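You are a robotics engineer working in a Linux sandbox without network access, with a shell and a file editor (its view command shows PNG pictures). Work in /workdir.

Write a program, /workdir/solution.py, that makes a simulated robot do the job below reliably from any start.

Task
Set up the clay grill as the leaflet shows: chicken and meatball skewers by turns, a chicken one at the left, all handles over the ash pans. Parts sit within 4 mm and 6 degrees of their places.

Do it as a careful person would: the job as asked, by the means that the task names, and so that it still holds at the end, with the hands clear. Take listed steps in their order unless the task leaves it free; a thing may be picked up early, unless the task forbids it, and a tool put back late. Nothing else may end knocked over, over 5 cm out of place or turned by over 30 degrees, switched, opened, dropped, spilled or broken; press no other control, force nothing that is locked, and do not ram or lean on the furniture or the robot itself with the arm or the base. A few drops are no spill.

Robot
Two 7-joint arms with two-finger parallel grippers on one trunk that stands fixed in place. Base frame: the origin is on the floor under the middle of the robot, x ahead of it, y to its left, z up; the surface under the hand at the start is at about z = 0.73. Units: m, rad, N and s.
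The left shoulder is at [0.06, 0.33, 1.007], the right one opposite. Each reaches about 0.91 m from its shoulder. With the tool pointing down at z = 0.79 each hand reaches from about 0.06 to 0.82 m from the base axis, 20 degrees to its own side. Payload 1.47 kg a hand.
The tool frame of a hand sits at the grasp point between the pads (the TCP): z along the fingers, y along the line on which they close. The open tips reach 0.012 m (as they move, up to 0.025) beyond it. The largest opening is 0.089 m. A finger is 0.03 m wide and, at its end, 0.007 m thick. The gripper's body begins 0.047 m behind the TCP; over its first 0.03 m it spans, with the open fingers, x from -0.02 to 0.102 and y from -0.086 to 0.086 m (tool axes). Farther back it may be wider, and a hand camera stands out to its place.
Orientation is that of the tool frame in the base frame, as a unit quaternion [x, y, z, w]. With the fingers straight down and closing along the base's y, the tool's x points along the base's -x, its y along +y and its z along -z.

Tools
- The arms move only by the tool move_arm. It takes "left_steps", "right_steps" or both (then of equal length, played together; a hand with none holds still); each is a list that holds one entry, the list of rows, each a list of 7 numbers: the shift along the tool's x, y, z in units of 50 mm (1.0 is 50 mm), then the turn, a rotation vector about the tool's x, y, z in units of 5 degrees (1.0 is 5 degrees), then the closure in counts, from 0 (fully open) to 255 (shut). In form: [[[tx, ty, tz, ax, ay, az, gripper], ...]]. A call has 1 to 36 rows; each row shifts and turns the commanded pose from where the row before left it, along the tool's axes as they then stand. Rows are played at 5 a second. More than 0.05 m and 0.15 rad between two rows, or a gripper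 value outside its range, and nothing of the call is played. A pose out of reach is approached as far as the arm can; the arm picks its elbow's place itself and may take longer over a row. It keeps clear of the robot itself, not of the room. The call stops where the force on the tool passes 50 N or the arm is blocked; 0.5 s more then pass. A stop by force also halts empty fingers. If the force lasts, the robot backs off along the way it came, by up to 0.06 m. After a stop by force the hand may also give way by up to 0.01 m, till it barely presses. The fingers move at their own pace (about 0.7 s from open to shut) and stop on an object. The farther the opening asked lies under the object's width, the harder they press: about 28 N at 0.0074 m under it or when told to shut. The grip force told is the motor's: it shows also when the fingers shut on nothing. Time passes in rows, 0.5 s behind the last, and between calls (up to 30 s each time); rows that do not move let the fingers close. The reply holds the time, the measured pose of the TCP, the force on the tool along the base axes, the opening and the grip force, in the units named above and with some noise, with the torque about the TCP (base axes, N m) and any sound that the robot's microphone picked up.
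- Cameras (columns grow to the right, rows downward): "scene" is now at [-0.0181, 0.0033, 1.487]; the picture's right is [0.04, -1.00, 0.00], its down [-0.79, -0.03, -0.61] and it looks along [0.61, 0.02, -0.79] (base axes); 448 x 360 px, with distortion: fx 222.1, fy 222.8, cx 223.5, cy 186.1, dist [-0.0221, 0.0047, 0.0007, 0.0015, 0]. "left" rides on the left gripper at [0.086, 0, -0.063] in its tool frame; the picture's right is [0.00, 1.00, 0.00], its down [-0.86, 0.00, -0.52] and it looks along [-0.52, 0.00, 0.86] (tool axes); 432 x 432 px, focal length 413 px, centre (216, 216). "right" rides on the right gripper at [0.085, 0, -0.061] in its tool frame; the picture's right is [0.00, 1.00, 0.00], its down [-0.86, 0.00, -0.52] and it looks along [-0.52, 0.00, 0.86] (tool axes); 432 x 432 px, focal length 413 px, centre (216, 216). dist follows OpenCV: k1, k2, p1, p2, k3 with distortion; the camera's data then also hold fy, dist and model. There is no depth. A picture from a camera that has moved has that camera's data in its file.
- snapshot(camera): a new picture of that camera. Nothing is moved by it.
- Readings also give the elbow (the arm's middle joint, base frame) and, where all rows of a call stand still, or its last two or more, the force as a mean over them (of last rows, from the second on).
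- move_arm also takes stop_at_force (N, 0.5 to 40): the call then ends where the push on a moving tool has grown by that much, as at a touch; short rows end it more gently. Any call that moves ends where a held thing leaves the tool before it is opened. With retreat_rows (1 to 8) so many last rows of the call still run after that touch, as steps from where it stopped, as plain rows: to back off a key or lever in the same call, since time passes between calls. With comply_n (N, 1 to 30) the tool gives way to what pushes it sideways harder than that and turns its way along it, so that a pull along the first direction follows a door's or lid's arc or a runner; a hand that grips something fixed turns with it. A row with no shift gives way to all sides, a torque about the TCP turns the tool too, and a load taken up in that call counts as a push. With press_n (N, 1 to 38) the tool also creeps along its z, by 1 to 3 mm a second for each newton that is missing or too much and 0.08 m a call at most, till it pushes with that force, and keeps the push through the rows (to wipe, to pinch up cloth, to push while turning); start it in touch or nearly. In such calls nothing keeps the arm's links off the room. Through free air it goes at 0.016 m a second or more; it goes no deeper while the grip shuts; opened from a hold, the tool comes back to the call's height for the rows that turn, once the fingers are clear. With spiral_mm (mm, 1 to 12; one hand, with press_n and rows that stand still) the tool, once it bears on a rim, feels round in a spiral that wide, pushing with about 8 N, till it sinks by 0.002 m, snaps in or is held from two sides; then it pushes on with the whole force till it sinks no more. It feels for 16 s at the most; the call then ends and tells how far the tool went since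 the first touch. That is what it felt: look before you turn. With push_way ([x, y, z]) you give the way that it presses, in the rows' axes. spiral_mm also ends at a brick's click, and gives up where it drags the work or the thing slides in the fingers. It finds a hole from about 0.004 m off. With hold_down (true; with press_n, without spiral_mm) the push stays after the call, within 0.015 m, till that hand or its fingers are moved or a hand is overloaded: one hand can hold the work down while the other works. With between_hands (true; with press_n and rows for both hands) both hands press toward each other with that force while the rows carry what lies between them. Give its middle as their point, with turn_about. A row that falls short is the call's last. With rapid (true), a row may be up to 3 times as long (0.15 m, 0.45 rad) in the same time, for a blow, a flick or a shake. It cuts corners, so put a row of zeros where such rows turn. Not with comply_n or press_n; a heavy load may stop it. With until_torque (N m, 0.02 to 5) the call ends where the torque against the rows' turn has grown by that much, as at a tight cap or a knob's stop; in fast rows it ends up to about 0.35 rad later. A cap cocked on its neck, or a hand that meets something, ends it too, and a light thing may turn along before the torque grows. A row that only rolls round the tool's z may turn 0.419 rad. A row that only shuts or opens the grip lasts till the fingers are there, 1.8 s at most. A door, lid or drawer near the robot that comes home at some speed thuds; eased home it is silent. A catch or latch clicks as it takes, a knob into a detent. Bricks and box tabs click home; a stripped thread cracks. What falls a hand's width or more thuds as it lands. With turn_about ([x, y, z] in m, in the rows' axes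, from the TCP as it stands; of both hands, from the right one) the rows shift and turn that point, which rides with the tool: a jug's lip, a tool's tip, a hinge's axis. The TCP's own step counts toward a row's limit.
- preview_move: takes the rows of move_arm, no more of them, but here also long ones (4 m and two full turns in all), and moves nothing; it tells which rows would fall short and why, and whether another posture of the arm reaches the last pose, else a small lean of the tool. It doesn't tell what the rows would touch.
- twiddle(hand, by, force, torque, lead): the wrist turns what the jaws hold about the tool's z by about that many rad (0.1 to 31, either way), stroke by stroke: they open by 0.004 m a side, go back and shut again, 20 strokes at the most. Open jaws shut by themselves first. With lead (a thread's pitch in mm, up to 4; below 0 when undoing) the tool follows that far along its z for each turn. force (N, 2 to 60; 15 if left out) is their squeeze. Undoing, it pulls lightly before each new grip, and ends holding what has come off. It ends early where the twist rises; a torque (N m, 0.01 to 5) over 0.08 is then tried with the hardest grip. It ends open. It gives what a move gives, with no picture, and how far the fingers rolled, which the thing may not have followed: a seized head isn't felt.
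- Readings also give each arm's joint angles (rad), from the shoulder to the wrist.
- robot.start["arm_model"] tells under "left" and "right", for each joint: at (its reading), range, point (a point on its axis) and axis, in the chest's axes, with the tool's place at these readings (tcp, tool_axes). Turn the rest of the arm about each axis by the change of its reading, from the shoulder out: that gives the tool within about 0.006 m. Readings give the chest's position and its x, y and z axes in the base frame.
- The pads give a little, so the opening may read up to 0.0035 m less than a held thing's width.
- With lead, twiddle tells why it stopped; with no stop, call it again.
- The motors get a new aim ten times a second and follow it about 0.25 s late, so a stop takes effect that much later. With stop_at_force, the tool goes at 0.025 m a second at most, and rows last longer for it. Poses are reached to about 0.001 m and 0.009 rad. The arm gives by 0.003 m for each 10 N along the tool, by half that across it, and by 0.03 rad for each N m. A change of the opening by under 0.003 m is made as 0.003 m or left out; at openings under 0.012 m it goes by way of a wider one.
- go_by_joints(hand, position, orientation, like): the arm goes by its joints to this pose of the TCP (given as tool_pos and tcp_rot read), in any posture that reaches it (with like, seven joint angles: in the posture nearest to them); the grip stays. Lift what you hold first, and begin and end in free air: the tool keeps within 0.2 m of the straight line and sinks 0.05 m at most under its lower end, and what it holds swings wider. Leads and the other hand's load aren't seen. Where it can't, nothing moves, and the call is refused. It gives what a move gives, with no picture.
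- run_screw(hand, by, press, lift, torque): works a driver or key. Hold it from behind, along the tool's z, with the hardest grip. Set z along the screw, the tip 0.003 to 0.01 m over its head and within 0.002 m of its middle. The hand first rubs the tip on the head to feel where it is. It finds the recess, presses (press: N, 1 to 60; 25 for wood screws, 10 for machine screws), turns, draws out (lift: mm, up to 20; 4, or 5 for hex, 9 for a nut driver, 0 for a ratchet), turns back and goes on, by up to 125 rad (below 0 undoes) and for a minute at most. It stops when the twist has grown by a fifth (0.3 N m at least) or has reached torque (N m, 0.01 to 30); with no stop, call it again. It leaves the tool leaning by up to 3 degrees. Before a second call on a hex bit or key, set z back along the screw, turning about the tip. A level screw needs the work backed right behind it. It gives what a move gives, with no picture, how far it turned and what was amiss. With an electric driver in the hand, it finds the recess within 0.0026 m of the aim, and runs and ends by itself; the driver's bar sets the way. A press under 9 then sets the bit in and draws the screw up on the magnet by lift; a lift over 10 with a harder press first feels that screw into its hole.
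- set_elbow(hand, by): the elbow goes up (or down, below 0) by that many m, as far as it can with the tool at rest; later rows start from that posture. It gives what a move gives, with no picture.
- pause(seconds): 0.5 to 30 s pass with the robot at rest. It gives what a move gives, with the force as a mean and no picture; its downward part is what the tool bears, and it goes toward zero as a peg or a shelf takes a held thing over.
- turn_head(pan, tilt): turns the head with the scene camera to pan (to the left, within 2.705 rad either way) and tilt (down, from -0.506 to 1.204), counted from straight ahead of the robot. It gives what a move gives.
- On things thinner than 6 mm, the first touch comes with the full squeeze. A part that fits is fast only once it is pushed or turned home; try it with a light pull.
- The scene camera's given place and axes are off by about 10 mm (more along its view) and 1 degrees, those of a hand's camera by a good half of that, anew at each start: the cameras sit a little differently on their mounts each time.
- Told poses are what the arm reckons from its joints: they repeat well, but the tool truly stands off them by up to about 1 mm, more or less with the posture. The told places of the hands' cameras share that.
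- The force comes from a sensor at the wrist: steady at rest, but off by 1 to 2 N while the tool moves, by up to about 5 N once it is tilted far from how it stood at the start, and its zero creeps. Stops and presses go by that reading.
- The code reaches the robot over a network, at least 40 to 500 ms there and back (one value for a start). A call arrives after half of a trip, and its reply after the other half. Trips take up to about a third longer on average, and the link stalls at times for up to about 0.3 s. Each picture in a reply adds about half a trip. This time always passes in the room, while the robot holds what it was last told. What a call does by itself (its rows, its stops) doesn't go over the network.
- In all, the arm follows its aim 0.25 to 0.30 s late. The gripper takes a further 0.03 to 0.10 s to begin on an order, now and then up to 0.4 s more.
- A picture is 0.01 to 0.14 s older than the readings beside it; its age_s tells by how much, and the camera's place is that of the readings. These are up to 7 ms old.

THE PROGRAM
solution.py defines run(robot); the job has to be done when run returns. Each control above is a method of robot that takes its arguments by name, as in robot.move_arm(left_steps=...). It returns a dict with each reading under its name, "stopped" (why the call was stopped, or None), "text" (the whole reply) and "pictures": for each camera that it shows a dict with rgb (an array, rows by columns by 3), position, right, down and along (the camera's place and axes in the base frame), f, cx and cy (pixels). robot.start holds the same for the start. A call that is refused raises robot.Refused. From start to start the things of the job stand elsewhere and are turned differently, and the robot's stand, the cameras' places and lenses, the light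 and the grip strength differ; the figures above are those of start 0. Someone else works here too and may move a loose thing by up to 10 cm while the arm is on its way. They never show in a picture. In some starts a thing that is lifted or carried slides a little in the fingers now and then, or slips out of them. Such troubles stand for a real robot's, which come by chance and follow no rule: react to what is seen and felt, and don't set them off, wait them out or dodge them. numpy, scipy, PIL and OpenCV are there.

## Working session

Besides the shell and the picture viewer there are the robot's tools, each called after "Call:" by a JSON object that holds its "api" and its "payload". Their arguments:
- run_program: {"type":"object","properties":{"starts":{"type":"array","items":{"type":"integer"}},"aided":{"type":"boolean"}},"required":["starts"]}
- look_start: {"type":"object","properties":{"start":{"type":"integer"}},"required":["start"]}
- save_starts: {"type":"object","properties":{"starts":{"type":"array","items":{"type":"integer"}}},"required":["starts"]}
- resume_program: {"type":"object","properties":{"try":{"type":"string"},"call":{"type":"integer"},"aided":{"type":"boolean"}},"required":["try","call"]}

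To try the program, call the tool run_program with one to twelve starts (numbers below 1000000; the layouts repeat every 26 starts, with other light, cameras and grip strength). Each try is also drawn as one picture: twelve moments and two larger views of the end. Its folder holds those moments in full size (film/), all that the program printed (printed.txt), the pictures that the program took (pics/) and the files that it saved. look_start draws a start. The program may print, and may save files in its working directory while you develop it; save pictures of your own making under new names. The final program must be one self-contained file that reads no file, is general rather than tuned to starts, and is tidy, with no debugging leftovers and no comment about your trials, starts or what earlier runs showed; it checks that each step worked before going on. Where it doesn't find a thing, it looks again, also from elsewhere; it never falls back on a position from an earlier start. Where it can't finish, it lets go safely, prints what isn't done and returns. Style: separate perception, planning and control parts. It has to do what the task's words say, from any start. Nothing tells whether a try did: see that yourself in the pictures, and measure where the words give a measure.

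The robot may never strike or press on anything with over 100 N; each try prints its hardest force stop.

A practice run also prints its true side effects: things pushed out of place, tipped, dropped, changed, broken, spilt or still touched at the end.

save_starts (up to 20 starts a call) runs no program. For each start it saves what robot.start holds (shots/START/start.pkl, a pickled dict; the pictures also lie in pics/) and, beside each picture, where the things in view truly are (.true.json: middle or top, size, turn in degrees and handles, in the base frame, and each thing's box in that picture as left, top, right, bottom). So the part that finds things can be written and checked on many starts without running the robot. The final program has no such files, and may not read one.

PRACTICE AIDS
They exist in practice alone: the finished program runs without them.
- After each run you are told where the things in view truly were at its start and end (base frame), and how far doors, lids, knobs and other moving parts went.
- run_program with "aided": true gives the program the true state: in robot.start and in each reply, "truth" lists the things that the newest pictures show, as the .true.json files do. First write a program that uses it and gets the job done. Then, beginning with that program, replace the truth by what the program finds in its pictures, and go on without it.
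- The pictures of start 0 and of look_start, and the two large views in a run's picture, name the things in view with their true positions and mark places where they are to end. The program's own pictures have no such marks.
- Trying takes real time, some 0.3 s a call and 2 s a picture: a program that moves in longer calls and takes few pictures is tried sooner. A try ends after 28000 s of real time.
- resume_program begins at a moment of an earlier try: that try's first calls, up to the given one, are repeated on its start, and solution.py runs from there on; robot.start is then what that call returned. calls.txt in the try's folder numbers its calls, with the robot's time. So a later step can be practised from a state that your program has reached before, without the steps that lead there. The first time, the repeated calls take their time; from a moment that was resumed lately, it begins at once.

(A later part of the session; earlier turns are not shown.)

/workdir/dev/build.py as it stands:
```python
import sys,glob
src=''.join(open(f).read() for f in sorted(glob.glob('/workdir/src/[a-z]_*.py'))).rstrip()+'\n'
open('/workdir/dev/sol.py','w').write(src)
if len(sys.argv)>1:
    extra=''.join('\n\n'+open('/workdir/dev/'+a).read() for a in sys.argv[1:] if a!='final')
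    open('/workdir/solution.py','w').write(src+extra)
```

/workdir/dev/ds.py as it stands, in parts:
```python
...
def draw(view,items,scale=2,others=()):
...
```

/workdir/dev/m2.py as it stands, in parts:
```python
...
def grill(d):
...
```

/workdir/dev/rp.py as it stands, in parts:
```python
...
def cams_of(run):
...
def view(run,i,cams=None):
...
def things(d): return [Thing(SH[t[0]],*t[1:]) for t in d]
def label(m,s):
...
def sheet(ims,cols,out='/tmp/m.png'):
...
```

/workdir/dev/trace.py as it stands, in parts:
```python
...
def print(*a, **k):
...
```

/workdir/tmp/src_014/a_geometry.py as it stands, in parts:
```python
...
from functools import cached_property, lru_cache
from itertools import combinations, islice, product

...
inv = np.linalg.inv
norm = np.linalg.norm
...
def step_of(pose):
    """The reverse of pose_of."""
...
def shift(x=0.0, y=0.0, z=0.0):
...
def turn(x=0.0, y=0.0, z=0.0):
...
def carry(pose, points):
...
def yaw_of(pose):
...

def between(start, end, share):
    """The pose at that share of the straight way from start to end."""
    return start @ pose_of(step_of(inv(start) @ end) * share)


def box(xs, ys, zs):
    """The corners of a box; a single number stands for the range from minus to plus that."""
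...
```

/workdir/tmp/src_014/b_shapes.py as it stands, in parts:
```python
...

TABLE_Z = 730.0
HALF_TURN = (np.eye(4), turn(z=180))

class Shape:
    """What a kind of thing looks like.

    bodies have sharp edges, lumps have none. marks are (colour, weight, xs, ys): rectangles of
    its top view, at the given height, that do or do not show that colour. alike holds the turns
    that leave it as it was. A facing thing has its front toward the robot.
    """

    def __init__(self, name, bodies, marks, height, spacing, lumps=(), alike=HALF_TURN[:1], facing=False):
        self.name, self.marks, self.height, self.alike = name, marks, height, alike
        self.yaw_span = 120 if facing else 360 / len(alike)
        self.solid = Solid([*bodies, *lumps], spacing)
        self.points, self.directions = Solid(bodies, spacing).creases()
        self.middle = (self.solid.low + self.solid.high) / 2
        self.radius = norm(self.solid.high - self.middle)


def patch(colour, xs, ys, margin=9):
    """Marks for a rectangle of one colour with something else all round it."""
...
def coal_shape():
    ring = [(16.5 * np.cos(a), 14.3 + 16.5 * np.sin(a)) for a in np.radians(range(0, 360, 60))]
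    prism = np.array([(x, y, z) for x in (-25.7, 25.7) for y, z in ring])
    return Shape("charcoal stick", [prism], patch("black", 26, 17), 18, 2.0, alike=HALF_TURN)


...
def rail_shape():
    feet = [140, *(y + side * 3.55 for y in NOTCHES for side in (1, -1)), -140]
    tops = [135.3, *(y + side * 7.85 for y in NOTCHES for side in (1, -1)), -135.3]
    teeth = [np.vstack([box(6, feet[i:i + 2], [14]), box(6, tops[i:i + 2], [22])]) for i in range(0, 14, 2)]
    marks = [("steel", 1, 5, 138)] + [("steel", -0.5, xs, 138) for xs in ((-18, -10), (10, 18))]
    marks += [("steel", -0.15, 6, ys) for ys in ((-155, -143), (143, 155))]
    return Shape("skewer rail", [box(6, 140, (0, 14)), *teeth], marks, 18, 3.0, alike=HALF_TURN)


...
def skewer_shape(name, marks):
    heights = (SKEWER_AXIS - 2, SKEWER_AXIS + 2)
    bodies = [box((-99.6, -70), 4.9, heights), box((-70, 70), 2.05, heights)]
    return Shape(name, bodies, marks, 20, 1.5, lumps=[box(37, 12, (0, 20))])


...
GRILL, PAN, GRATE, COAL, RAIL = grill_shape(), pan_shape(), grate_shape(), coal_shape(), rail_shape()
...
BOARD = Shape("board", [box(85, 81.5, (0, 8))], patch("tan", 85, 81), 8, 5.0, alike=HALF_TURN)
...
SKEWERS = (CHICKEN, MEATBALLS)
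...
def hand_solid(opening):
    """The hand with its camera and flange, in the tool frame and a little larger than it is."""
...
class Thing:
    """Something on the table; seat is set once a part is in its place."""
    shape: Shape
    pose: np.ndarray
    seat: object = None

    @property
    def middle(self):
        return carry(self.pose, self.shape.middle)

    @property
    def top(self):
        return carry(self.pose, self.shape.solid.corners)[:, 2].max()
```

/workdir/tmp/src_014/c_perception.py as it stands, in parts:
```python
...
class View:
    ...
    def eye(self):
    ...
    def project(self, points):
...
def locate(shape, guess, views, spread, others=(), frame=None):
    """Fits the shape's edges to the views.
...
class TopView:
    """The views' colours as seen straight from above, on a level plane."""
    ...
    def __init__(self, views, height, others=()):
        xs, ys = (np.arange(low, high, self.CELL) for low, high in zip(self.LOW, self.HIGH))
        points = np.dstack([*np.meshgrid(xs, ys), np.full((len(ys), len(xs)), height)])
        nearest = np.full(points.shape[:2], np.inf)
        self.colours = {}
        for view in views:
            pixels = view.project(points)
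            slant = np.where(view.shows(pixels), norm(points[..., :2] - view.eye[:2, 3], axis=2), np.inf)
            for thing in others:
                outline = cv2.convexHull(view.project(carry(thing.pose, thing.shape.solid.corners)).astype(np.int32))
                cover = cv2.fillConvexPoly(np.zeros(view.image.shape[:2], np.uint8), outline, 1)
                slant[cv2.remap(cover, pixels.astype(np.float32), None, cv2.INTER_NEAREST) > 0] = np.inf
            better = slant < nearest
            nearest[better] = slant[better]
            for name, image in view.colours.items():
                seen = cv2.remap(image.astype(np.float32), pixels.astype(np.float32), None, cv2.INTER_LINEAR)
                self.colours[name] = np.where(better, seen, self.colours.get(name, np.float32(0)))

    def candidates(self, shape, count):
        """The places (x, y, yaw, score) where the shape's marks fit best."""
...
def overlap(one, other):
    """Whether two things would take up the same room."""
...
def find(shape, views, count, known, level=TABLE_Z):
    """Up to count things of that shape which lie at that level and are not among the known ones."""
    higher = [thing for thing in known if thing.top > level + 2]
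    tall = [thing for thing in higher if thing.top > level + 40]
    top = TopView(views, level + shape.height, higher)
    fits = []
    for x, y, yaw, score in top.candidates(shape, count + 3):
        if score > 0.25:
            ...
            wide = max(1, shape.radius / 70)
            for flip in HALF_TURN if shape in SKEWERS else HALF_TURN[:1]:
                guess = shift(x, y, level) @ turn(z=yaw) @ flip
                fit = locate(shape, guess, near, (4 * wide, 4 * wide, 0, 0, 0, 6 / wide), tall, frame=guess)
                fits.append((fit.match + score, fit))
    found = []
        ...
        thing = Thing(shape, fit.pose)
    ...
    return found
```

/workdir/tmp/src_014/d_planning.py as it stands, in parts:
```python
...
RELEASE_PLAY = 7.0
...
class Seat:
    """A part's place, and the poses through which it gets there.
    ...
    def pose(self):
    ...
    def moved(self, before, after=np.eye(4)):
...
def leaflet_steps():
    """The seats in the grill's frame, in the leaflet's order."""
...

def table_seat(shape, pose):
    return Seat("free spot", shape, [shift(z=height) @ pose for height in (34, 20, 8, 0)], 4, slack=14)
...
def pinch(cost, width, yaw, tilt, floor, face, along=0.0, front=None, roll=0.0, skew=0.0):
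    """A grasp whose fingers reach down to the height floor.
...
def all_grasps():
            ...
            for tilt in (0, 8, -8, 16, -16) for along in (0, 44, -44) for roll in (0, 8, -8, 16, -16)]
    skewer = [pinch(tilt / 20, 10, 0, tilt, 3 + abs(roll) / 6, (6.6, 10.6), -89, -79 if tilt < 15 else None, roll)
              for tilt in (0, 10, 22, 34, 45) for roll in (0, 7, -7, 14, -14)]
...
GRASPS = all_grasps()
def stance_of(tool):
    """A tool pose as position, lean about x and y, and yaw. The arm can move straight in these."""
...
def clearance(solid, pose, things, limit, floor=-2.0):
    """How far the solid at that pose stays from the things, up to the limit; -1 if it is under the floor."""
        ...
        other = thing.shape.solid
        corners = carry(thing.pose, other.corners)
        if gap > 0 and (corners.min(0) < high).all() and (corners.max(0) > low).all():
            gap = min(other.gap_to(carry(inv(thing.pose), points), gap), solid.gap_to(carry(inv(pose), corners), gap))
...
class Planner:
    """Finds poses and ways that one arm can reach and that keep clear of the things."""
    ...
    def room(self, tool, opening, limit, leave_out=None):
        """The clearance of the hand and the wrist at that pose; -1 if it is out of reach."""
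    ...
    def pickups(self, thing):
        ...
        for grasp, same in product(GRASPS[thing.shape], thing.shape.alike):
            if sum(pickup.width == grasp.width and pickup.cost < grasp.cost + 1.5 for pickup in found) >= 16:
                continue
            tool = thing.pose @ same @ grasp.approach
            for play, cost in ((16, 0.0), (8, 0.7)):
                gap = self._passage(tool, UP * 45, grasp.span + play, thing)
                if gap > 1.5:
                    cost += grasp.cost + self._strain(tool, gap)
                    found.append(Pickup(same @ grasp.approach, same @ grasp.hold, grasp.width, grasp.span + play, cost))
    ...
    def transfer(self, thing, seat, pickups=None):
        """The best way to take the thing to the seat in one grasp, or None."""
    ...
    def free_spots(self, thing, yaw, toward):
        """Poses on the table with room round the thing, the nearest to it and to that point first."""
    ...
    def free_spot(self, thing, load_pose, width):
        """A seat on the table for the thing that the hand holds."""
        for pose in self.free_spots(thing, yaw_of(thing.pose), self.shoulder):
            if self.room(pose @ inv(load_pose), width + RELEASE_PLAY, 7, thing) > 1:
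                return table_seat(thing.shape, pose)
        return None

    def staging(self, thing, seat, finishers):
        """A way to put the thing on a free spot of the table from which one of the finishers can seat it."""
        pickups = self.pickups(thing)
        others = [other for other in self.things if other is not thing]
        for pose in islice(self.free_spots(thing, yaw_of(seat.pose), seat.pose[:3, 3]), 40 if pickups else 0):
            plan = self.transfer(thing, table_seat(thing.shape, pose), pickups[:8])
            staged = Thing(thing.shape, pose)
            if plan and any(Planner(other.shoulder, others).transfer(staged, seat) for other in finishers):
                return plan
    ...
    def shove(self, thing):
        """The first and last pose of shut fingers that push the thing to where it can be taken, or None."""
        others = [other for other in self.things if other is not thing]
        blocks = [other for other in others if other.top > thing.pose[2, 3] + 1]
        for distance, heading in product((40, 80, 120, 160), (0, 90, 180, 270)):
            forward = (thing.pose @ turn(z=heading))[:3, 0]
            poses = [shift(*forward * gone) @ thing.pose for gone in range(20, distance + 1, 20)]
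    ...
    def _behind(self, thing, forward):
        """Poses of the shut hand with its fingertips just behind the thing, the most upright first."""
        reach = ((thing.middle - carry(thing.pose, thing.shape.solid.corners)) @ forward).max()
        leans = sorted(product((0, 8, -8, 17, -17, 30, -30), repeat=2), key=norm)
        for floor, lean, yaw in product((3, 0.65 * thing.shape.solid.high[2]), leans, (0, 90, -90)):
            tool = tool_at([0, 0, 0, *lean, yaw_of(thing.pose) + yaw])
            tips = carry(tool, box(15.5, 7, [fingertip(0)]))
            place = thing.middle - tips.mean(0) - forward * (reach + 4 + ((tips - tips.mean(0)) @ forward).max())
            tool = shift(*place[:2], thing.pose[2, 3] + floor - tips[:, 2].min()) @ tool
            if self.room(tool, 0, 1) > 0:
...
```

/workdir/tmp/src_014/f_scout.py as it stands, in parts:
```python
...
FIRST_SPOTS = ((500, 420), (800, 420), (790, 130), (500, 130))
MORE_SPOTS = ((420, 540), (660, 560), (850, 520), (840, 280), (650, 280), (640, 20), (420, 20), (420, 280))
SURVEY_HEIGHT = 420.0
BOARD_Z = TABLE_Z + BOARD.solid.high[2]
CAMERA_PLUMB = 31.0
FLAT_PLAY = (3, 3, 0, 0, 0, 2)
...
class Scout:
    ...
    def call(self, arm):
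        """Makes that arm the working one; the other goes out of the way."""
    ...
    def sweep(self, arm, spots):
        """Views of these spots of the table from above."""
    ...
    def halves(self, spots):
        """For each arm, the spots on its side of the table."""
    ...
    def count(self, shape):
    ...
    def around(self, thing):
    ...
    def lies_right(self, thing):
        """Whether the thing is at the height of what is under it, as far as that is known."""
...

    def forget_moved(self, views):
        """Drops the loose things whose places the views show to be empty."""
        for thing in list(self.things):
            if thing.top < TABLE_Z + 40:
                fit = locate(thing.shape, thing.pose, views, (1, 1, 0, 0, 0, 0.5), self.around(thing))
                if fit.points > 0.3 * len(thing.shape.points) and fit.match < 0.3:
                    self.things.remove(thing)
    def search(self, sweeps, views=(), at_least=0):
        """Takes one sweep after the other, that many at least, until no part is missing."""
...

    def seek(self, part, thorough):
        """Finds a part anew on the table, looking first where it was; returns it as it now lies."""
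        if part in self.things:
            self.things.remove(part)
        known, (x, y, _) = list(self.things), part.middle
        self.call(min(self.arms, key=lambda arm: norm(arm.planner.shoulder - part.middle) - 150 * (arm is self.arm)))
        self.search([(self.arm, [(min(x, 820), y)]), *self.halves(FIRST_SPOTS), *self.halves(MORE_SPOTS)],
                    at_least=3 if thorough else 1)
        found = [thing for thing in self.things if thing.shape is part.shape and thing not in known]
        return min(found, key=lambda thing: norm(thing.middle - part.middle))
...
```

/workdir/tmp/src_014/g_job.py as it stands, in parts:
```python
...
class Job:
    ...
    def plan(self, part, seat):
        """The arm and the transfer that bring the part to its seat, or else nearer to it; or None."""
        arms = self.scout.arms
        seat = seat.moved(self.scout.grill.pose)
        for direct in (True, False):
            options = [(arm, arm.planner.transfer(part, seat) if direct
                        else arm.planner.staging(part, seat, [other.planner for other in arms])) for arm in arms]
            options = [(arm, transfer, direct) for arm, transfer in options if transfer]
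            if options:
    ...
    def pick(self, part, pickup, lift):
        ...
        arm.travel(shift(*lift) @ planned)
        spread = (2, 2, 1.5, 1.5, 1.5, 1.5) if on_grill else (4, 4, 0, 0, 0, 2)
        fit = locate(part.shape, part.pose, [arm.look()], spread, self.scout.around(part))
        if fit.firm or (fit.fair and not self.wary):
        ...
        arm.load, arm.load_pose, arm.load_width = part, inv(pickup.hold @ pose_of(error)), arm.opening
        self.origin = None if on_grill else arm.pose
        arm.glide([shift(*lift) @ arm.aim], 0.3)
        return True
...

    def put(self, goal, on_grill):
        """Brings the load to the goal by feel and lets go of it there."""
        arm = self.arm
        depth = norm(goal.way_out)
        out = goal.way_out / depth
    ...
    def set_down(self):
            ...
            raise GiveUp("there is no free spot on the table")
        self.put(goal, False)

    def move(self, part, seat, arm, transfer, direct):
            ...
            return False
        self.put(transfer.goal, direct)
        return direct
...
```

```bash
cd /workdir; python3 - <<'E'
import re
p='src/b_shapes.py'; s=open(p).read()
s=s.replace('''    its top view, at the given height, that do or do not show that colour. alike holds the turns
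    that leave it as it was. A facing thing has its front toward the robot.
    """

    def __init__(self, name, bodies, marks, height, spacing, lumps=(), alike=HALF_TURN[:1], facing=False):
''','''    its top view, at the given height, that do or do not show that colour. alike holds the turns
    that leave it as it was, and rests the poses in which it can lie under the same marks: upright
    or after one of the tumbles. A facing thing has its front toward the robot.
    """

    def __init__(self, name, bodies, marks, height, spacing, lumps=(), alike=HALF_TURN[:1], tumbles=(), facing=False):
''')
s=s.replace('''        self.radius = norm(self.solid.high - self.middle)
''','''        self.radius = norm(self.solid.high - self.middle)
        turned = [tumble @ shift(z=-self.middle[2]) for tumble in (np.eye(4), *tumbles)]
        self.rests = [shift(z=-carry(pose, self.solid.corners)[:, 2].min()) @ pose for pose in turned]
''')
s=s.replace('''patch("black", 26, 17), 18, 2.0, alike=HALF_TURN)''','''patch("black", 26, 17), 18, 2.0, alike=HALF_TURN, tumbles=[turn(y=90)])''')
s=s.replace('''marks, 18, 3.0, alike=HALF_TURN)''','''marks, 18, 3.0, alike=HALF_TURN,
                 tumbles=[turn(y=90), turn(y=-90)])''')
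s=s.replace('''lumps=[box(37, 12, (0, 20))])''','''lumps=[box(37, 12, (0, 20))], tumbles=[turn(z=180)])''')
open(p,'w').write(s)
p='src/c_perception.py'; s=open(p).read()
s=s.replace('''            for flip in HALF_TURN if shape in SKEWERS else HALF_TURN[:1]:
                guess = shift(x, y, level) @ turn(z=yaw) @ flip
''','''            for rest in filter(upright, shape.rests):
                guess = shift(x, y, level) @ turn(z=yaw) @ rest
''')
s=s.rstrip()+'''


def hunt(shape, views, known):
    """A thing of that shape that may lie anyhow: tipped over, askew or on top of others; or None."""
    twins = [thing for thing in known if thing.shape is shape]
    best, most = None, 0
    for level in TABLE_Z + np.linspace(0, GRILL.solid.high[2], 5):
        for x, y, yaw, _ in TopView(views, level + shape.height, twins).candidates(shape, 3):
            for rest in shape.rests:
                guess = shift(x, y, level) @ turn(z=yaw) @ rest
                fit = locate(shape, guess, views, (10, 10, 10, 10, 10, 10), known)
                thing, merit = Thing(shape, fit.pose), fit.points * (fit.match - 0.4)
                if DBG: print(int(level), step_of(fit.pose), '%.2f %.2f %d %.0f' % (fit.match, fit.weakest, fit.points, merit), 'score %.2f' % _) if fit.match > DBG else 0
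                if fit.firm and merit > most and not any(overlap(thing, other) for other in known):
                    best, most = thing, merit
    return best


DBG = 0


'''
open(p,'w').write(s)
p='src/a_geometry.py'; s=open(p).read()
s=s.replace('''def between(start''','''def upright(pose):
    return pose[2, 2] > 0.7


def between(start''')
open(p,'w').write(s)
E
cd dev; python3 build.py; grep "  view" ../runs/013_start27/log.txt | sed -n '71,80p' | cut -c1-70;  grep "  view" ../runs/013_start28/log.txt | sed -n '18,40p' | cut -c1-70
cat > t18.py <<'E'
from rp import *
import sys
sol.DBG=0.45
ims=[]
for run,shape,ids in (('014_start36',RAIL,(61,62,72)),('013_start27',RAIL,(72,75,78)),('013_start28',PAN,(20,24,28))):
    cams=cams_of(run); vs=[view(run,i,cams) for i in ids]; known=things(vs[0].d['things'])
    t=time.time(); r=hunt(shape,vs,known); print(run,r and step_of(r.pose),time.time()-t)
    ims+=[label(draw(v,[(shape,r.pose)] if r else [],1,known),f'v{v.id}') for v in vs]
sheet(ims,3)
E
```

```text
[370  675.6]   view 71 l [483.3 49.6 1027.1 -3.1 -47.9 -3.8] aimerr [-
[373  678.7]   view 72 l [428.9 -7.1 1039.5 -0.1 -31.1 0.2] aimerr [0.
[376  687.6]   view 73 l [474.9 -53.5 811.1 -2.6 -16.0 -99.5] aimerr [
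[379  695.2]   view 74 l [483.5 49.7 1027.0 -2.8 -47.9 -3.7] aimerr [0
[382  698.4]   view 75 l [447.8 -9.9 1039.7 -0.3 -31.0 0.2] aimerr [-0
[385  703.8]   view 76 l [458.2 422.6 1039.9 0.2 -31.0 0.2] aimerr [-0
[388  708.0]   view 77 l [758.0 420.8 1038.2 0.1 -31.0 0.1] aimerr [-0
[391  711.9]   view 78 l [747.0 132.4 1039.1 -0.2 -31.0 -0.2] aimerr [
[394  715.8]   view 79 l [458.3 132.4 1038.9 -0.2 -31.0 -0.2] aimerr [
[399  724.8]   view 80 r [459.1 -409.1 1050.6 0.2 -30.8 0.2] aimerr [0
[ 63  113.4]   view 18 l [384.3 100.2 798.3 0.7 -14.9 4.3] aimerr [-0.
[ 68  119.9]   view 19 l [510.6 40.7 1032.4 3.7 -47.9 3.9] aimerr [-0.
[ 71  123.0]   view 20 l [419.1 105.0 1046.0 -0.3 -31.4 0.2] aimerr [0
[ 74  130.7]   view 21 l [457.8 418.5 1046.1 0.1 -30.9 0.0] aimerr [-0
[ 77  134.6]   view 22 l [758.5 418.8 1045.1 0.1 -30.8 0.0] aimerr [-0
[ 80  138.3]   view 23 l [748.7 128.6 1044.9 0.1 -30.9 0.0] aimerr [0.
[ 83  142.2]   view 24 l [458.7 129.7 1044.7 0.1 -31.1 0.1] aimerr [0.
[ 87  152.8]   view 25 r [457.9 -420.6 1059.8 -0.1 -30.9 -0.1] aimerr 
[ 90  156.7]   view 26 r [758.5 -421.6 1059.2 0.2 -31.1 -0.0] aimerr [
[ 93  160.4]   view 27 r [747.8 -130.6 1058.7 -0.1 -31.1 0.1] aimerr [
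[ 96  164.2]   view 28 r [457.5 -130.3 1061.3 0.1 -30.7 0.0] aimerr [-
[101  180.2]   view 29 l [378.4 538.8 1045.6 0.0 -31.1 -0.1] aimerr [0
[104  183.8]   view 30 l [619.1 559.5 1045.4 0.0 -30.9 -0.0] aimerr [0
[107  187.3]   view 31 l [808.2 519.3 1045.8 0.1 -30.9 0.0] aimerr [-0
[110  191.3]   view 32 l [608.9 278.8 1045.6 -0.3 -31.3 0.1] aimerr [0
[113  195.4]   view 33 l [378.9 18.9 1045.9 0.1 -30.9 0.0] aimerr [0.1
[116  199.1]   view 34 l [377.7 279.1 1045.5 0.0 -30.9 0.0] aimerr [-0
[121  215.9]   view 35 r [378.5 -541.6 1059.6 0.2 -31.0 -0.1] aimerr [
[124  219.5]   view 36 r [618.0 -559.9 1059.0 0.2 -31.0 -0.1] aimerr [
[127  222.8]   view 37 r [808.2 -520.8 1059.1 -0.2 -31.0 0.1] aimerr [
[130  226.3]   view 38 r [796.8 -281.1 1060.3 0.3 -30.9 -0.0] aimerr [
[133  229.6]   view 39 r [608.8 -280.6 1059.6 -0.0 -31.0 0.2] aimerr [
[136  233.7]   view 40 r [378.1 -21.2 1059.2 0.0 -31.0 0.2] aimerr [0.
```

```bash
cd /workdir/dev; sed -i 's/(72,75,78)/(72,75,79)/; s/(20,24,28)/(20,24,33)/' t18.py; python3 t18.py | cut -c1-150
```

```text
730 [589.88 116.1  734.9    5.99 -19.99  26.  ] 0.64 0.32 36 9 score 0.48
730 [573.38 103.88 737.66 -28.05  93.46  22.1 ] 0.75 0.32 53 19 score 0.48
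730 [ 593.06  105.11  738.56   33.38 -103.33   18.3 ] 0.66 0.29 56 15 score 0.48
730 [604.83  90.4  737.42   8.92 -22.48  28.1 ] 0.79 0.42 39 15 score 0.48
730 [591.76  74.77 738.11 -28.36  93.52  21.13] 0.68 0.37 56 16 score 0.48
730 [609.84  59.85 729.79   0.61  -9.2   22.53] 0.56 0.43 25 4 score 0.36
730 [621.96  58.44 734.69 -12.23  72.7   39.01] 0.53 0.53 83 11 score 0.36
730 [629.9   52.53 732.61  11.17 -89.29  37.82] 0.52 0.52 42 5 score 0.36
758 [587.14  72.47 768.79  -7.37  19.97  31.92] 0.64 0.42 75 18 score 0.53
758 [573.79  79.68 764.13 -29.5   91.64  15.45] 0.77 0.55 64 23 score 0.53
758 [585.61  99.61 761.32  20.04 -82.    26.7 ] 0.51 0.33 84 9 score 0.53
758 [592.3   72.11 764.     7.63 -15.81  25.38] 0.50 0.30 48 5 score 0.53
758 [579.39  60.15 774.73 -28.6   90.73  16.49] 0.65 0.33 68 17 score 0.53
758 [572.47  99.43 762.69  -3.12  15.92  33.46] 0.48 0.19 71 6 score 0.42
758 [561.56  97.51 765.85 -26.87  91.71  24.  ] 0.75 0.53 53 19 score 0.42
758 [590.41  97.68 757.35  16.78 -82.12  28.59] 0.56 0.32 84 13 score 0.42
787 [576.88  49.74 792.12 -26.35  90.11  23.62] 0.63 0.45 131 31 score 0.63
787 [ 602.81   48.59  788.79   27.19 -108.43   23.05] 0.66 0.32 94 24 score 0.63
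787 [577.18  41.03 801.7  -23.91  89.98  30.44] 0.67 0.29 129 34 score 0.59
787 [582.18  63.01 786.28  -0.39  12.9   34.16] 0.47 0.14 140 10 score 0.54
787 [577.12  52.02 795.58 -20.39  63.79  25.27] 0.63 0.40 175 40 score 0.54
787 [ 578.45   86.78  791.27   28.38 -111.38   22.59] 0.87 0.58 93 44 score 0.54
816 [578.05  44.59 814.22  -6.04   9.28  30.32] 0.50 0.22 393 40 score 0.74
816 [562.44  33.9  837.57 -21.8   87.74  34.83] 0.66 0.45 318 84 score 0.74
816 [586.89  32.4  823.79  12.5  -79.94  29.32] 0.50 0.34 403 42 score 0.74
816 [572.56  39.6  830.49  -5.38   7.27  30.64] 0.46 0.26 432 27 score 0.62
816 [570.55  44.7  816.3  -18.32  63.76  28.95] 0.67 0.30 289 79 score 0.62
816 [582.93  40.82 821.62  13.24 -80.74  29.16] 0.55 0.43 380 56 score 0.62
816 [599.15  10.54 814.83  -6.92   9.33  29.75] 0.52 0.29 403 49 score 0.53
816 [594.02   7.7  816.25 -19.25  64.    27.52] 0.65 0.47 296 74 score 0.53
816 [603.95  21.87 806.4   15.68 -82.71  28.75] 0.50 0.47 303 30 score 0.53
845 [569.74  37.29 838.46  -3.77   6.63  31.53] 0.49 0.30 420 36 score 0.73
845 [557.99  30.18 850.51 -24.97  85.2   25.85] 0.93 0.91 325 173 score 0.73
845 [577.6   38.34 834.59  18.31 -79.    28.41] 0.55 0.35 423 63 score 0.73
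845 [584.17  17.64 837.62   4.6  -25.41  31.44] 0.65 0.11 456 116 score 0.68
845 [584.79  -4.62 841.89 -22.71  87.02  32.49] 0.63 0.39 378 87 score 0.68
845 [589.13  20.28 834.17  20.52 -77.78  27.86] 0.53 0.34 440 58 score 0.68
845 [568.59  36.18 841.98  -5.43   5.69  30.56] 0.51 0.31 399 44 score 0.53
845 [558.    30.21 850.45 -24.98  85.19  25.82] 0.94 0.92 325 176 score 0.53
845 [572.98  47.22 832.75  17.85 -79.53  28.54] 0.59 0.44 399 76 score 0.53
014_start36 [558.    30.21 850.45 -24.98  85.19  25.82] 4.761034965515137
730 [490.18 -10.44 727.66  -4.11  -1.13  -9.29] 0.74 0.13 1216 417 score 0.77
730 [483.5  -11.74 736.06   7.35  88.31  -7.13] 0.95 0.87 943 517 score 0.77
730 [497.71 -13.14 734.59  -8.39 -90.81  -6.18] 0.63 0.31 959 218 score 0.77
730 [489.12 -16.92 725.1    4.65  -1.69  -9.2 ] 0.73 0.08 1152 384 score 0.67
730 [483.58 -11.77 735.8    7.29  87.58  -7.18] 0.94 0.86 936 503 score 0.67
730 [496.54 -20.41 733.2   -2.08 -91.27 -12.25] 0.59 0.26 1003 192 score 0.67
730 [493.17   7.7  725.67  -2.42  -1.23  -9.29] 0.70 0.04 1244 367 score 0.58
730 [490.67  31.73 735.99   6.55  87.63  -7.91] 0.76 0.52 978 353 score 0.58
730 [503.06  18.98 727.17 -11.68 -90.43  -2.87] 0.54 0.20 990 137 score 0.58
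758 [490.53  -6.02 741.66  -2.99  -0.43  -9.28] 0.73 0.08 1187 394 score 0.80
758 [483.57 -11.75 736.01   7.33  87.57  -7.14] 0.93 0.86 936 501 score 0.80
758 [505.14 -15.87 739.07  -6.02 -92.51  -8.63] 0.64 0.27 936 229 score 0.80
758 [489.12 -16.27 731.97   3.09  -1.63  -9.23] 0.74 0.07 1195 407 score 0.71
758 [483.57 -11.76 736.01   7.34  87.58  -7.13] 0.94 0.86 937 503 score 0.71
758 [502.04 -34.57 740.58  -5.52 -92.74  -9.12] 0.60 0.22 895 182 score 0.71
758 [490.52  -6.67 738.2   -4.15  -0.6   -9.27] 0.73 0.08 1213 400 score 0.60
758 [490.56  31.74 736.67   6.78  88.54  -7.7 ] 0.77 0.52 967 359 score 0.60
758 [498.63  -4.03 753.51 -11.88 -90.87  -2.73] 0.54 0.26 930 134 score 0.60
787 [489.74 -10.88 743.54   5.25  -1.26  -9.22] 0.76 0.14 1197 431 score 0.80
787 [483.48 -11.7  736.75   7.57  88.35  -6.9 ] 0.94 0.84 943 513 score 0.80
787 [506.34  -2.65 759.18 -21.17 -88.56   5.98] 0.55 0.25 896 135 score 0.80
787 [490.7   -4.6  744.51  -3.9   -0.35  -9.28] 0.74 0.09 1193 404 score 0.73
787 [485.71   4.42 752.99  -0.94  88.19 -15.57] 0.71 0.25 914 281 score 0.73
787 [521.41  13.49 781.73  -3.63 -92.34 -10.68] 0.51 0.25 934 100 score 0.73
787 [487.59 -21.85 754.65  -0.62  -0.08  -9.27] 0.70 0.08 1083 320 score 0.71
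787 [481.73 -19.14 759.15   6.05  87.6   -8.46] 0.64 0.21 904 221 score 0.71
787 [501.92 -31.13 754.94  -0.17 -92.22 -14.12] 0.54 0.20 983 138 score 0.71
816 [489.82  -4.42 796.01  17.26  -2.22  -9.13] 0.47 0.09 1143 75 score 0.79
816 [482.75  -4.74 792.44  17.2   86.81   3.12] 0.52 0.42 1003 122 score 0.79
816 [490.87   0.9  778.55   5.74  -1.03  -9.28] 0.52 0.13 1219 150 score 0.78
816 [482.24  -6.92 796.08  19.43  86.39   5.54] 0.53 0.39 992 133 score 0.78
816 [517.05 -10.39 804.07 -19.87 -88.15   5.14] 0.51 0.37 873 92 score 0.78
816 [485.62 -29.12 778.92   2.72   0.11  -9.3 ] 0.49 0.11 1074 94 score 0.63
816 [475.92 -48.08 784.95  -2.    89.04 -16.85] 0.54 0.30 870 120 score 0.63
845 [480.76 -10.   825.82 -15.97  88.45 -31.01] 0.51 0.23 969 105 score 0.76
845 [517.92  -2.14 835.99 -29.1  -85.88  14.56] 0.48 0.25 930 76 score 0.76
845 [484.43  14.58 841.44  15.77  85.9    1.28] 0.47 0.33 927 68 score 0.76
845 [483.35 -44.01 781.03 -21.99   1.06  -9.52] 0.54 0.01 1102 151 score 0.63
845 [477.99 -26.14 830.74  -5.54  88.59 -20.32] 0.48 0.32 874 71 score 0.63
013_start27 [483.5  -11.74 736.06   7.35  88.31  -7.13] 7.28020977973938
730 [406.92 102.43 753.51   0.66  11.15   3.48] 0.88 0.83 1445 691 score 1.05
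730 [ 523.13  109.58  731.92  -12.86    1.71 -176.55] 0.67 0.56 1496 399 score 0.74
730 [ 526.29  110.43  742.43   13.71    5.74 -176.54] 0.64 0.53 1258 301 score 0.64
758 [408.22 103.14 752.97   3.04   7.8    3.41] 0.82 0.71 1480 625 score 1.02
758 [ 521.58  108.78  733.86  -15.59   -2.76 -175.63] 0.65 0.54 1539 379 score 0.74
758 [ 521.74  109.34  733.    -15.41   -0.16 -175.78] 0.67 0.56 1534 407 score 0.64
787 [408.8  102.36 763.66   1.48   6.82   3.36] 0.62 0.51 1474 328 score 0.91
787 [ 522.79  109.05  750.58   -4.81    8.18 -177.33] 0.59 0.48 1522 282 score 0.72
787 [ 523.86  109.62  756.83   -1.61    4.37 -176.56] 0.60 0.51 1547 310 score 0.65
816 [409.63 103.67 780.61   5.64   5.29   2.94] 0.52 0.33 1475 172 score 0.75
816 [417.31 102.38 786.12   3.04 -13.68   2.92] 0.48 0.39 1610 129 score 0.62
013_start28 [406.92 102.43 753.51   0.66  11.15   3.48] 9.145715713500977
```

View /tmp/m.png

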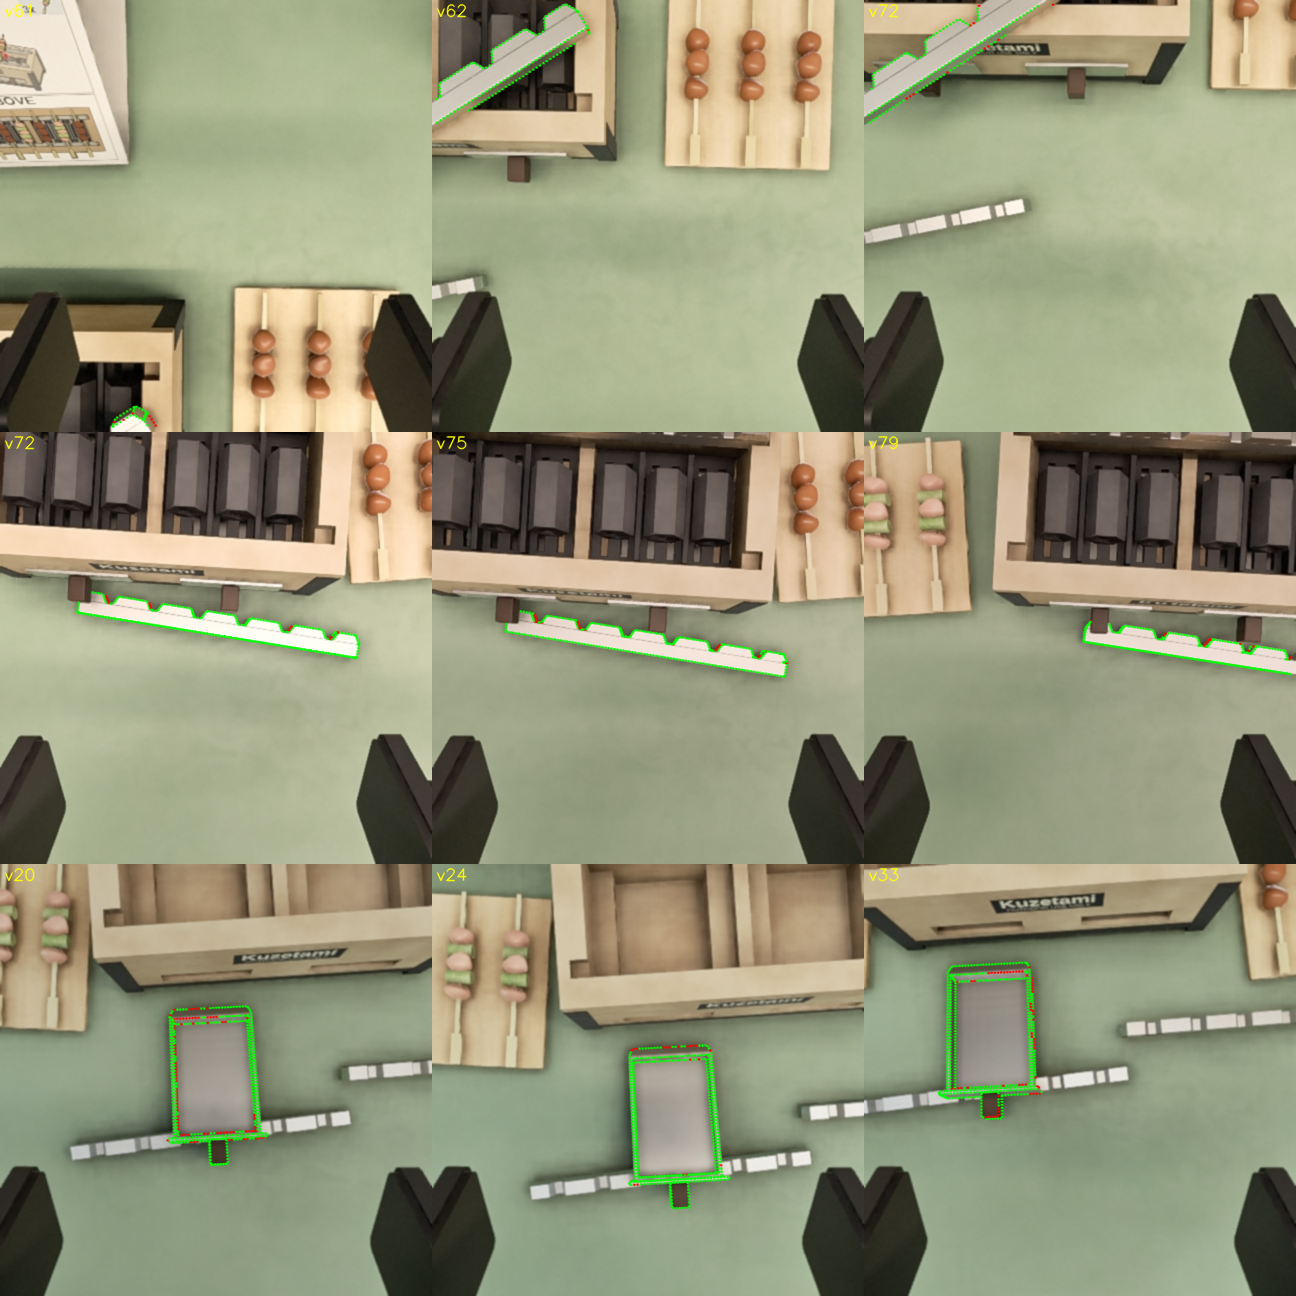

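```bash
cd /workdir; python3 - <<'E'
def sub(p,*pairs):
    s=open(p).read()
    for a,b in pairs:
        assert s.count(a)==1,(p,a,s.count(a))
        s=s.replace(a,b)
    open(p,'w').write(s)
sub('src/b_shapes.py',
('''    @property
    def top(self):
        return carry(self.pose, self.shape.solid.corners)[:, 2].max()
''','''    @property
    def corners(self):
        return carry(self.pose, self.shape.solid.corners)

    @property
    def top(self):
        return self.corners[:, 2].max()

    @property
    def bottom(self):
        return self.corners[:, 2].min()

    @property
    def yaw(self):
        """Taken from the y axis, which stays level when the thing tumbles."""
        return yaw_of(self.pose @ turn(z=90)) - 90

    @property
    def flat(self):
        """Whether it stands upright on the table or on a board."""
        return self.pose[2, 2] > np.cos(np.radians(4)) and self.pose[2, 3] < BOARD_Z + 4
'''),
('''TABLE_Z = 730.0
''','''TABLE_Z, BOARD_Z = 730.0, 738.0
'''))
sub('src/c_perception.py',
('view.project(carry(thing.pose, thing.shape.solid.corners))','view.project(thing.corners)'),
('''                if DBG: print(int(level), step_of(fit.pose), '%.2f %.2f %d %.0f' % (fit.match, fit.weakest, fit.points, merit), 'score %.2f' % _) if fit.match > DBG else 0
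''',''),
('''DBG = 0


''',''))
sub('src/d_planning.py',
('''def table_seat(''','''def perches():
    """Seats on the front rim, in the grill's frame, for a rail that has fallen on its side.

    The hand lies level to stand it there, holds it by the end that juts out, and draws off forward.
    """
    way = ((-70, 0, 10), (0, 0, 10), (0, 0, 5), (0, 0, 0))
    return [Seat("rim", RAIL, [shift(-64, y, 115) @ shift(*offset) for offset in way], 3) for y in (128, -128)]


def table_seat('''),
('''    skewer = [pinch(''','''    fallen = [pinch(abs(tilt) / 10, 22, yaw, tilt, 2.5 + abs(roll) / 3, (0, 12), along, roll=roll)
              for yaw in (90, -90) for tilt in (0, 14, -14) for along in (44, -44) for roll in (0, 8, -8)]
    back = inv(RAIL.rests[1])
    rail += [replace(grasp, approach=back @ grasp.approach, hold=back @ grasp.hold) for grasp in fallen]
    skewer = [pinch('''),
('''        corners = carry(thing.pose, other.corners)
        if gap''','''        corners = thing.corners
        if gap'''),
('''            if sum(pickup.width == grasp.width and pickup.cost < grasp.cost + 1.5 for pickup in found) >= 16:
                continue
            tool = thing.pose @ same @ grasp.approach
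''','''            tool = thing.pose @ same @ grasp.approach
            better = sum(pickup.width == grasp.width and pickup.cost < grasp.cost + 1.5 for pickup in found)
            if better >= 16 or tool[2, 2] > -0.45:
                continue
'''),
('''        for pose in self.free_spots(thing, yaw_of(thing.pose), self.shoulder):
            if self.room(pose @ inv(load_pose), width + RELEASE_PLAY, 7, thing) > 1:
                return table_seat(thing.shape, pose)
        return None

    def staging(self, thing, seat, finishers):
        """A way to put the thing on a free spot of the table from which one of the finishers can seat it."""
        pickups = self.pickups(thing)
        others = [other for other in self.things if other is not thing]
        for pose in islice(self.free_spots(thing, yaw_of(seat.pose), seat.pose[:3, 3]), 40 if pickups else 0):
            plan = self.transfer(thing, table_seat(thing.shape, pose), pickups[:8])
            staged = Thing(thing.shape, pose)
''','''        for pose, rest in product(self.free_spots(thing, thing.yaw, self.shoulder), thing.shape.rests):
            if self.room(pose @ rest @ inv(load_pose), width + RELEASE_PLAY, 7, thing) > 1:
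                return table_seat(thing.shape, pose @ rest)
        return None

    def staging(self, thing, seat, finishers, stops=()):
        """A way to put the thing where one of the finishers can take it on: at a stop, or else on the table."""
        pickups = self.pickups(thing)
        others = [other for other in self.things if other is not thing]
        spots = islice(self.free_spots(thing, yaw_of(seat.pose), seat.pose[:3, 3]), 40 if pickups else 0)
        for stop in chain(stops, (table_seat(thing.shape, pose) for pose in spots)):
            plan = self.transfer(thing, stop, pickups[:8])
            staged = Thing(thing.shape, stop.pose)
'''),
('other.top > thing.pose[2, 3] + 1]','other.top > thing.bottom + 1]'),
('forward = (thing.pose @ turn(z=heading))[:3, 0]','forward = turn(z=thing.yaw + heading)[:3, 0]'),
('((thing.middle - carry(thing.pose, thing.shape.solid.corners)) @ forward)','((thing.middle - thing.corners) @ forward)'),
('0.65 * thing.shape.solid.high[2]','0.65 * (thing.top - thing.bottom)'),
('*lean, yaw_of(thing.pose) + yaw]','*lean, thing.yaw + yaw]'),
('thing.pose[2, 3] + floor - tips','thing.bottom + floor - tips'))
sub('src/a_geometry.py',('import combinations','import chain, combinations'))
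sub('src/f_scout.py',
('''BOARD_Z = TABLE_Z + BOARD.solid.high[2]
''',''),
('''    def forget_moved(self, views):
        """Drops the loose things whose places the views show to be empty."""
        for thing in list(self.things):
            if thing.top < TABLE_Z + 40:
                fit = locate(thing.shape, thing.pose, views, (1, 1, 0, 0, 0, 0.5), self.around(thing))
''','''    def check(self, thing, views):
        return locate(thing.shape, thing.pose, views, (1, 1, 0, 0, 0, 0.5), self.around(thing))

    def forget_moved(self, views):
        """Drops the loose things whose places the views show to be empty."""
        for thing in list(self.things):
            if thing.top < TABLE_Z + 40:
                fit = self.check(thing, views)
'''),
('''    def seek(self, part, thorough):
        """Finds a part anew on the table, looking first where it was; returns it as it now lies."""
        if part in self.things:
            self.things.remove(part)
        known, (x, y, _) = list(self.things), part.middle
        self.call(min(self.arms, key=lambda arm: norm(arm.planner.shoulder - part.middle) - 150 * (arm is self.arm)))
        self.search([(self.arm, [(min(x, 820), y)]), *self.halves(FIRST_SPOTS), *self.halves(MORE_SPOTS)],
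                    at_least=3 if thorough else 1)
''','''    def look_round(self, shape, place, thorough):
        """Looks for a lost thing near that place, however it may lie; true if it is there."""
        x, y = min(place[0], 820), place[1]
        self.call(min(self.arms, key=lambda arm: norm(arm.planner.shoulder - place) - 150 * (arm is self.arm)))
        views = self.sweep(self.arm, [(x, y)])
        levels = (TABLE_Z, BOARD_Z) if views and not thorough else ()
        flat = (thing for level in levels for thing in find(shape, views, 1, self.things, level))
        found = next((thing for thing in flat if self.lies_right(thing) and self.check(thing, views).firm), None)
        if not found:
            views += self.sweep(self.arm, [(x - 50, y + 80), (x - 50, y - 80)])
            found = hunt(shape, views, self.things) if views else None
        if found:
            self.things.append(found)
            self.forget_moved(views)
        return found is not None

    def seek(self, part, thorough):
        """Finds a part anew, looking first where it was and then at the grill; returns it as it now lies."""
        if part in self.things:
            self.things.remove(part)
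        known = list(self.things)
        if not self.look_round(part.shape, part.middle, thorough):
            self.look_round(part.shape, self.grill.middle, thorough)
        self.search(self.halves(FIRST_SPOTS) + self.halves(MORE_SPOTS), at_least=2 if thorough else 0)
'''))
sub('src/g_job.py',
('''        arms = self.scout.arms
        seat = seat.moved(self.scout.grill.pose)
        for direct in (True, False):
            options = [(arm, arm.planner.transfer(part, seat) if direct
                        else arm.planner.staging(part, seat, [other.planner for other in arms])) for arm in arms]
''','''        arms, grill = self.scout.arms, self.scout.grill.pose
        seat, planners = seat.moved(grill), [arm.planner for arm in arms]
        stops = [perch.moved(grill) for perch in perches() if part.shape is RAIL and not upright(part.pose)]
        for direct in (True, False):
            options = [(arm, arm.planner.transfer(part, seat) if direct
                        else arm.planner.staging(part, seat, planners, stops)) for arm in arms]
'''),
('''        spread = (2, 2, 1.5, 1.5, 1.5, 1.5) if on_grill else (4, 4, 0, 0, 0, 2)
''','''        spread = (4, 4, 0, 0, 0, 2) if part.flat else (2, 2, 1.5, 1.5, 1.5, 1.5)
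'''),
('''        self.origin = None if on_grill else arm.pose
''','''        self.origin = arm.pose if part.flat else None
'''),
('''    def put(self, goal, on_grill):
        """Brings the load to the goal by feel and lets go of it there."""
        arm = self.arm
''','''    def put(self, goal):
        """Brings the load to the goal by feel and lets go of it there."""
        arm, on_grill = self.arm, self.scout.on_grill(Thing(goal.shape, goal.pose))
'''),
('self.put(goal, False)','self.put(goal)'),
('self.put(transfer.goal, direct)','self.put(transfer.goal)'))
E
cd dev; python3 build.py
cat > t19.py <<'E'
from rp import *
for run,shape,ids in (('014_start36',RAIL,(61,62,72)),('013_start27',RAIL,(72,75,79)),('013_start28',PAN,(20,24,33))):
    cams=cams_of(run); vs=[view(run,i,cams) for i in ids]; known=things(vs[0].d['things'])
    r=hunt(shape,vs,known); W=known+[r]; G=W[0].pose
    seat=[s for s in leaflet_steps() if s.shape is shape][-1].moved(G)
    pls=[Planner(np.array([60,s*330,1007.]),W) for s in (1,-1)]
    stops=[p.moved(G) for p in perches() if shape is RAIL and not upright(r.pose)]
    for pl in pls:
        t=time.time(); pk=pl.pickups(r); print(run,len(pk),end=' ')
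        tr=pl.transfer(r,seat) or pl.staging(r,seat,pls,stops)
        print(tr and (tr.goal.name,round(tr.cost,1),tr.pickup.opening,stance_of(r.pose@tr.pickup.approach),stance_of(tr.goal.pose@tr.pickup.hold)),'%.1f'%(time.time()-t))
        if not tr: t=time.time(); w=pl.shove(r); print('   shove',w and (stance_of(w[0]),w[1][:3,3]),'%.1f'%(time.time()-t))
E
python3 t19.py
```

```text
014_start36 18 ('rim', np.float64(1.3), np.float64(38.0), array([542.85,  72.78, 872.36,   1.12,  -1.9 , -57.41]), array([544.93, 223.4 , 855.69,  -0.46, -90.  , -90.29])) 0.3
014_start36 30 ('rim', np.float64(1.5), np.float64(38.0), array([542.85,  72.78, 872.36,   1.12,  -1.9 , 122.59]), array([544.93, 223.4 , 855.69,  -0.46, -90.  ,  89.71])) 0.3
013_start27 0 None 0.1
   shove None 2.4
013_start27 0 None 0.1
   shove None 2.0
013_start28 6 ('right ash pan', np.float64(1.1), np.float64(32.0), array([387.16, 100.64, 788.75,   1.22,  -3.81,   3.36]), array([541.09, -23.14, 797.06,   1.09, -14.96,   4.18])) 0.1
013_start28 6 ('right ash pan', np.float64(1.1), np.float64(32.0), array([387.16, 100.64, 788.75,   1.22,  -3.81,   3.36]), array([541.09, -23.14, 797.06,   1.09, -14.96,   4.18])) 0.0
```

```bash
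cd /workdir/dev; cat > t20.py <<'E'
from rp import *
run,shape,ids=('013_start27',RAIL,(72,75,79))
cams=cams_of(run); vs=[view(run,i,cams) for i in ids]; known=things(vs[0].d['things'])
r=hunt(shape,vs,known); W=known+[r]; G=W[0].pose
pickle.dump([(t.shape.name,t.pose) for t in W],open('w27.pkl','wb'))
print(r.bottom,r.top,r.yaw,r.middle,step_of(G))
pl=Planner(np.array([60,330,1007.]),W)
for g in GRASPS[RAIL]:
  for same in RAIL.alike:
    tool=r.pose@same@g.approach
    if g.width==22 and tool[2,2]<-.45 and g.cost<1.5:
        print(stance_of(tool),[(t.shape.name,round(clearance(hand_solid(30),tool,[t],7,1.4),1)) for t in known if clearance(hand_solid(30),tool,[t],7,-10)<7],round(carry(tool,hand_solid(30).corners)[:,2].min(),1))
E
python3 t20.py
```

```text
729.4258854724224 743.2270364146676 -9.245981473415512 [494.35 -13.51 736.34] [608.55  39.37 729.97   0.     0.    -3.58]
[500.86  29.91 758.09   0.02  -1.48  80.75] [('grill', np.float64(-10.9)), ('ash pan', np.float64(-9.6)), ('fire grate', np.float64(1.4))] 732.7
[486.73 -56.95 757.69   0.02  -1.48  80.75] [('grill', np.float64(-11.0)), ('ash pan', np.float64(-6.6)), ('fire grate', np.float64(5.9))] 732.3
[486.73 -56.95 757.69   0.02  -1.48 -99.25] [('grill', np.float64(-10.8)), ('ash pan', np.float64(-6.6)), ('fire grate', np.float64(5.9))] 732.3
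[500.86  29.91 758.09   0.02  -1.48 -99.25] [('grill', np.float64(-11.0)), ('ash pan', np.float64(-9.6)), ('fire grate', np.float64(1.4))] 732.7
[504.13  29.37 760.61   1.31   6.42  80.77] [('grill', np.float64(-10.6)), ('ash pan', np.float64(-5.4)), ('fire grate', np.float64(-2.1)), ('fire grate', np.float64(4.3))] 733.4
[497.47  30.45 760.44  -1.27  -9.37  80.73] [('grill', np.float64(-11.0)), ('ash pan', np.float64(-2.2))] 732.3
[489.99 -57.49 760.21   1.31   6.42  80.77] [('grill', np.float64(-11.0)), ('ash pan', np.float64(-7.7)), ('fire grate', np.float64(-0.9))] 733.0
[483.34 -56.41 760.04  -1.27  -9.37  80.73] [('grill', np.float64(-10.9)), ('ash pan', np.float64(3.1))] 731.9
[483.34 -56.41 760.04  -1.27  -9.37 -99.27] [('grill', np.float64(-10.9)), ('ash pan', np.float64(3.1))] 731.9
[489.99 -57.49 760.21   1.31   6.42 -99.23] [('grill', np.float64(-11.1)), ('ash pan', np.float64(-7.7)), ('fire grate', np.float64(-0.9))] 733.0
[497.47  30.45 760.44  -1.27  -9.37 -99.27] [('grill', np.float64(-11.0)), ('ash pan', np.float64(-2.2))] 732.3
[504.13  29.37 760.61   1.31   6.42 -99.23] [('grill', np.float64(-11.0)), ('ash pan', np.float64(-5.4)), ('fire grate', np.float64(-2.1))] 733.4
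[500.44  27.77 761.09  13.85  -3.7   80.93] [('grill', np.float64(-19.4)), ('ash pan', np.float64(-7.6)), ('fire grate', np.float64(1.4))] 732.7
[486.3  -59.09 760.69  13.85  -3.7   80.93] [('grill', np.float64(-11.4)), ('ash pan', np.float64(-4.2))] 732.3
[501.13  32.05 761.11 -13.79   0.8   80.57] [('grill', np.float64(-10.9)), ('ash pan', np.float64(3.0)), ('ash pan', np.float64(-1.8)), ('fire grate', np.float64(2.3)), ('fire grate', np.float64(6.9))] 732.8
[487.   -54.81 760.71 -13.79   0.8   80.57] [('grill', np.float64(-11.0)), ('ash pan', np.float64(-0.4)), ('fire grate', np.float64(5.8))] 732.4
[487.   -54.81 760.71 -13.79   0.8  -99.43] [('grill', np.float64(-11.0)), ('ash pan', np.float64(-0.4)), ('fire grate', np.float64(5.8))] 732.4
[501.13  32.05 761.11 -13.79   0.8  -99.43] [('grill', np.float64(-10.9)), ('ash pan', np.float64(-1.8)), ('fire grate', np.float64(2.3)), ('fire grate', np.float64(6.9))] 732.8
[486.3  -59.09 760.69  13.85  -3.7  -99.07] [('grill', np.float64(-11.4)), ('ash pan', np.float64(-4.2))] 732.3
[500.44  27.77 761.09  13.85  -3.7  -99.07] [('grill', np.float64(-19.4)), ('ash pan', np.float64(-7.6)), ('fire grate', np.float64(1.4))] 732.7
```

```bash
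cd /workdir; sed -i 's/product((0, 8, -8, 17, -17, 30, -30), repeat=2)/product((0, 8, -8, 17, -17, 30, -30, 45, -45), repeat=2)/' src/d_planning.py; cd dev; python3 build.py; python3 t19.py | sed -n 3,6p; cat x4.py
```

```text
013_start27 0 None 0.2
   shove None 4.5
013_start27 0 None 0.2
   shove None 3.4
# ---- practice-only fault injection: pretend there is no grasp
CUR = dict(done=set())
if START in (30, 31):
    _choose = Job.choose
    def choose(self, part, seat):
        if any(k in seat.name for k in ['stick 2', 'stick 6', 'notch 5', 'notch 6', 'left fire', 'front rail', 'right ash']) and seat.name not in CUR['done']:
            CUR['done'].add(seat.name); return part, None
        return _choose(self, part, seat)
    Job.choose = choose
```

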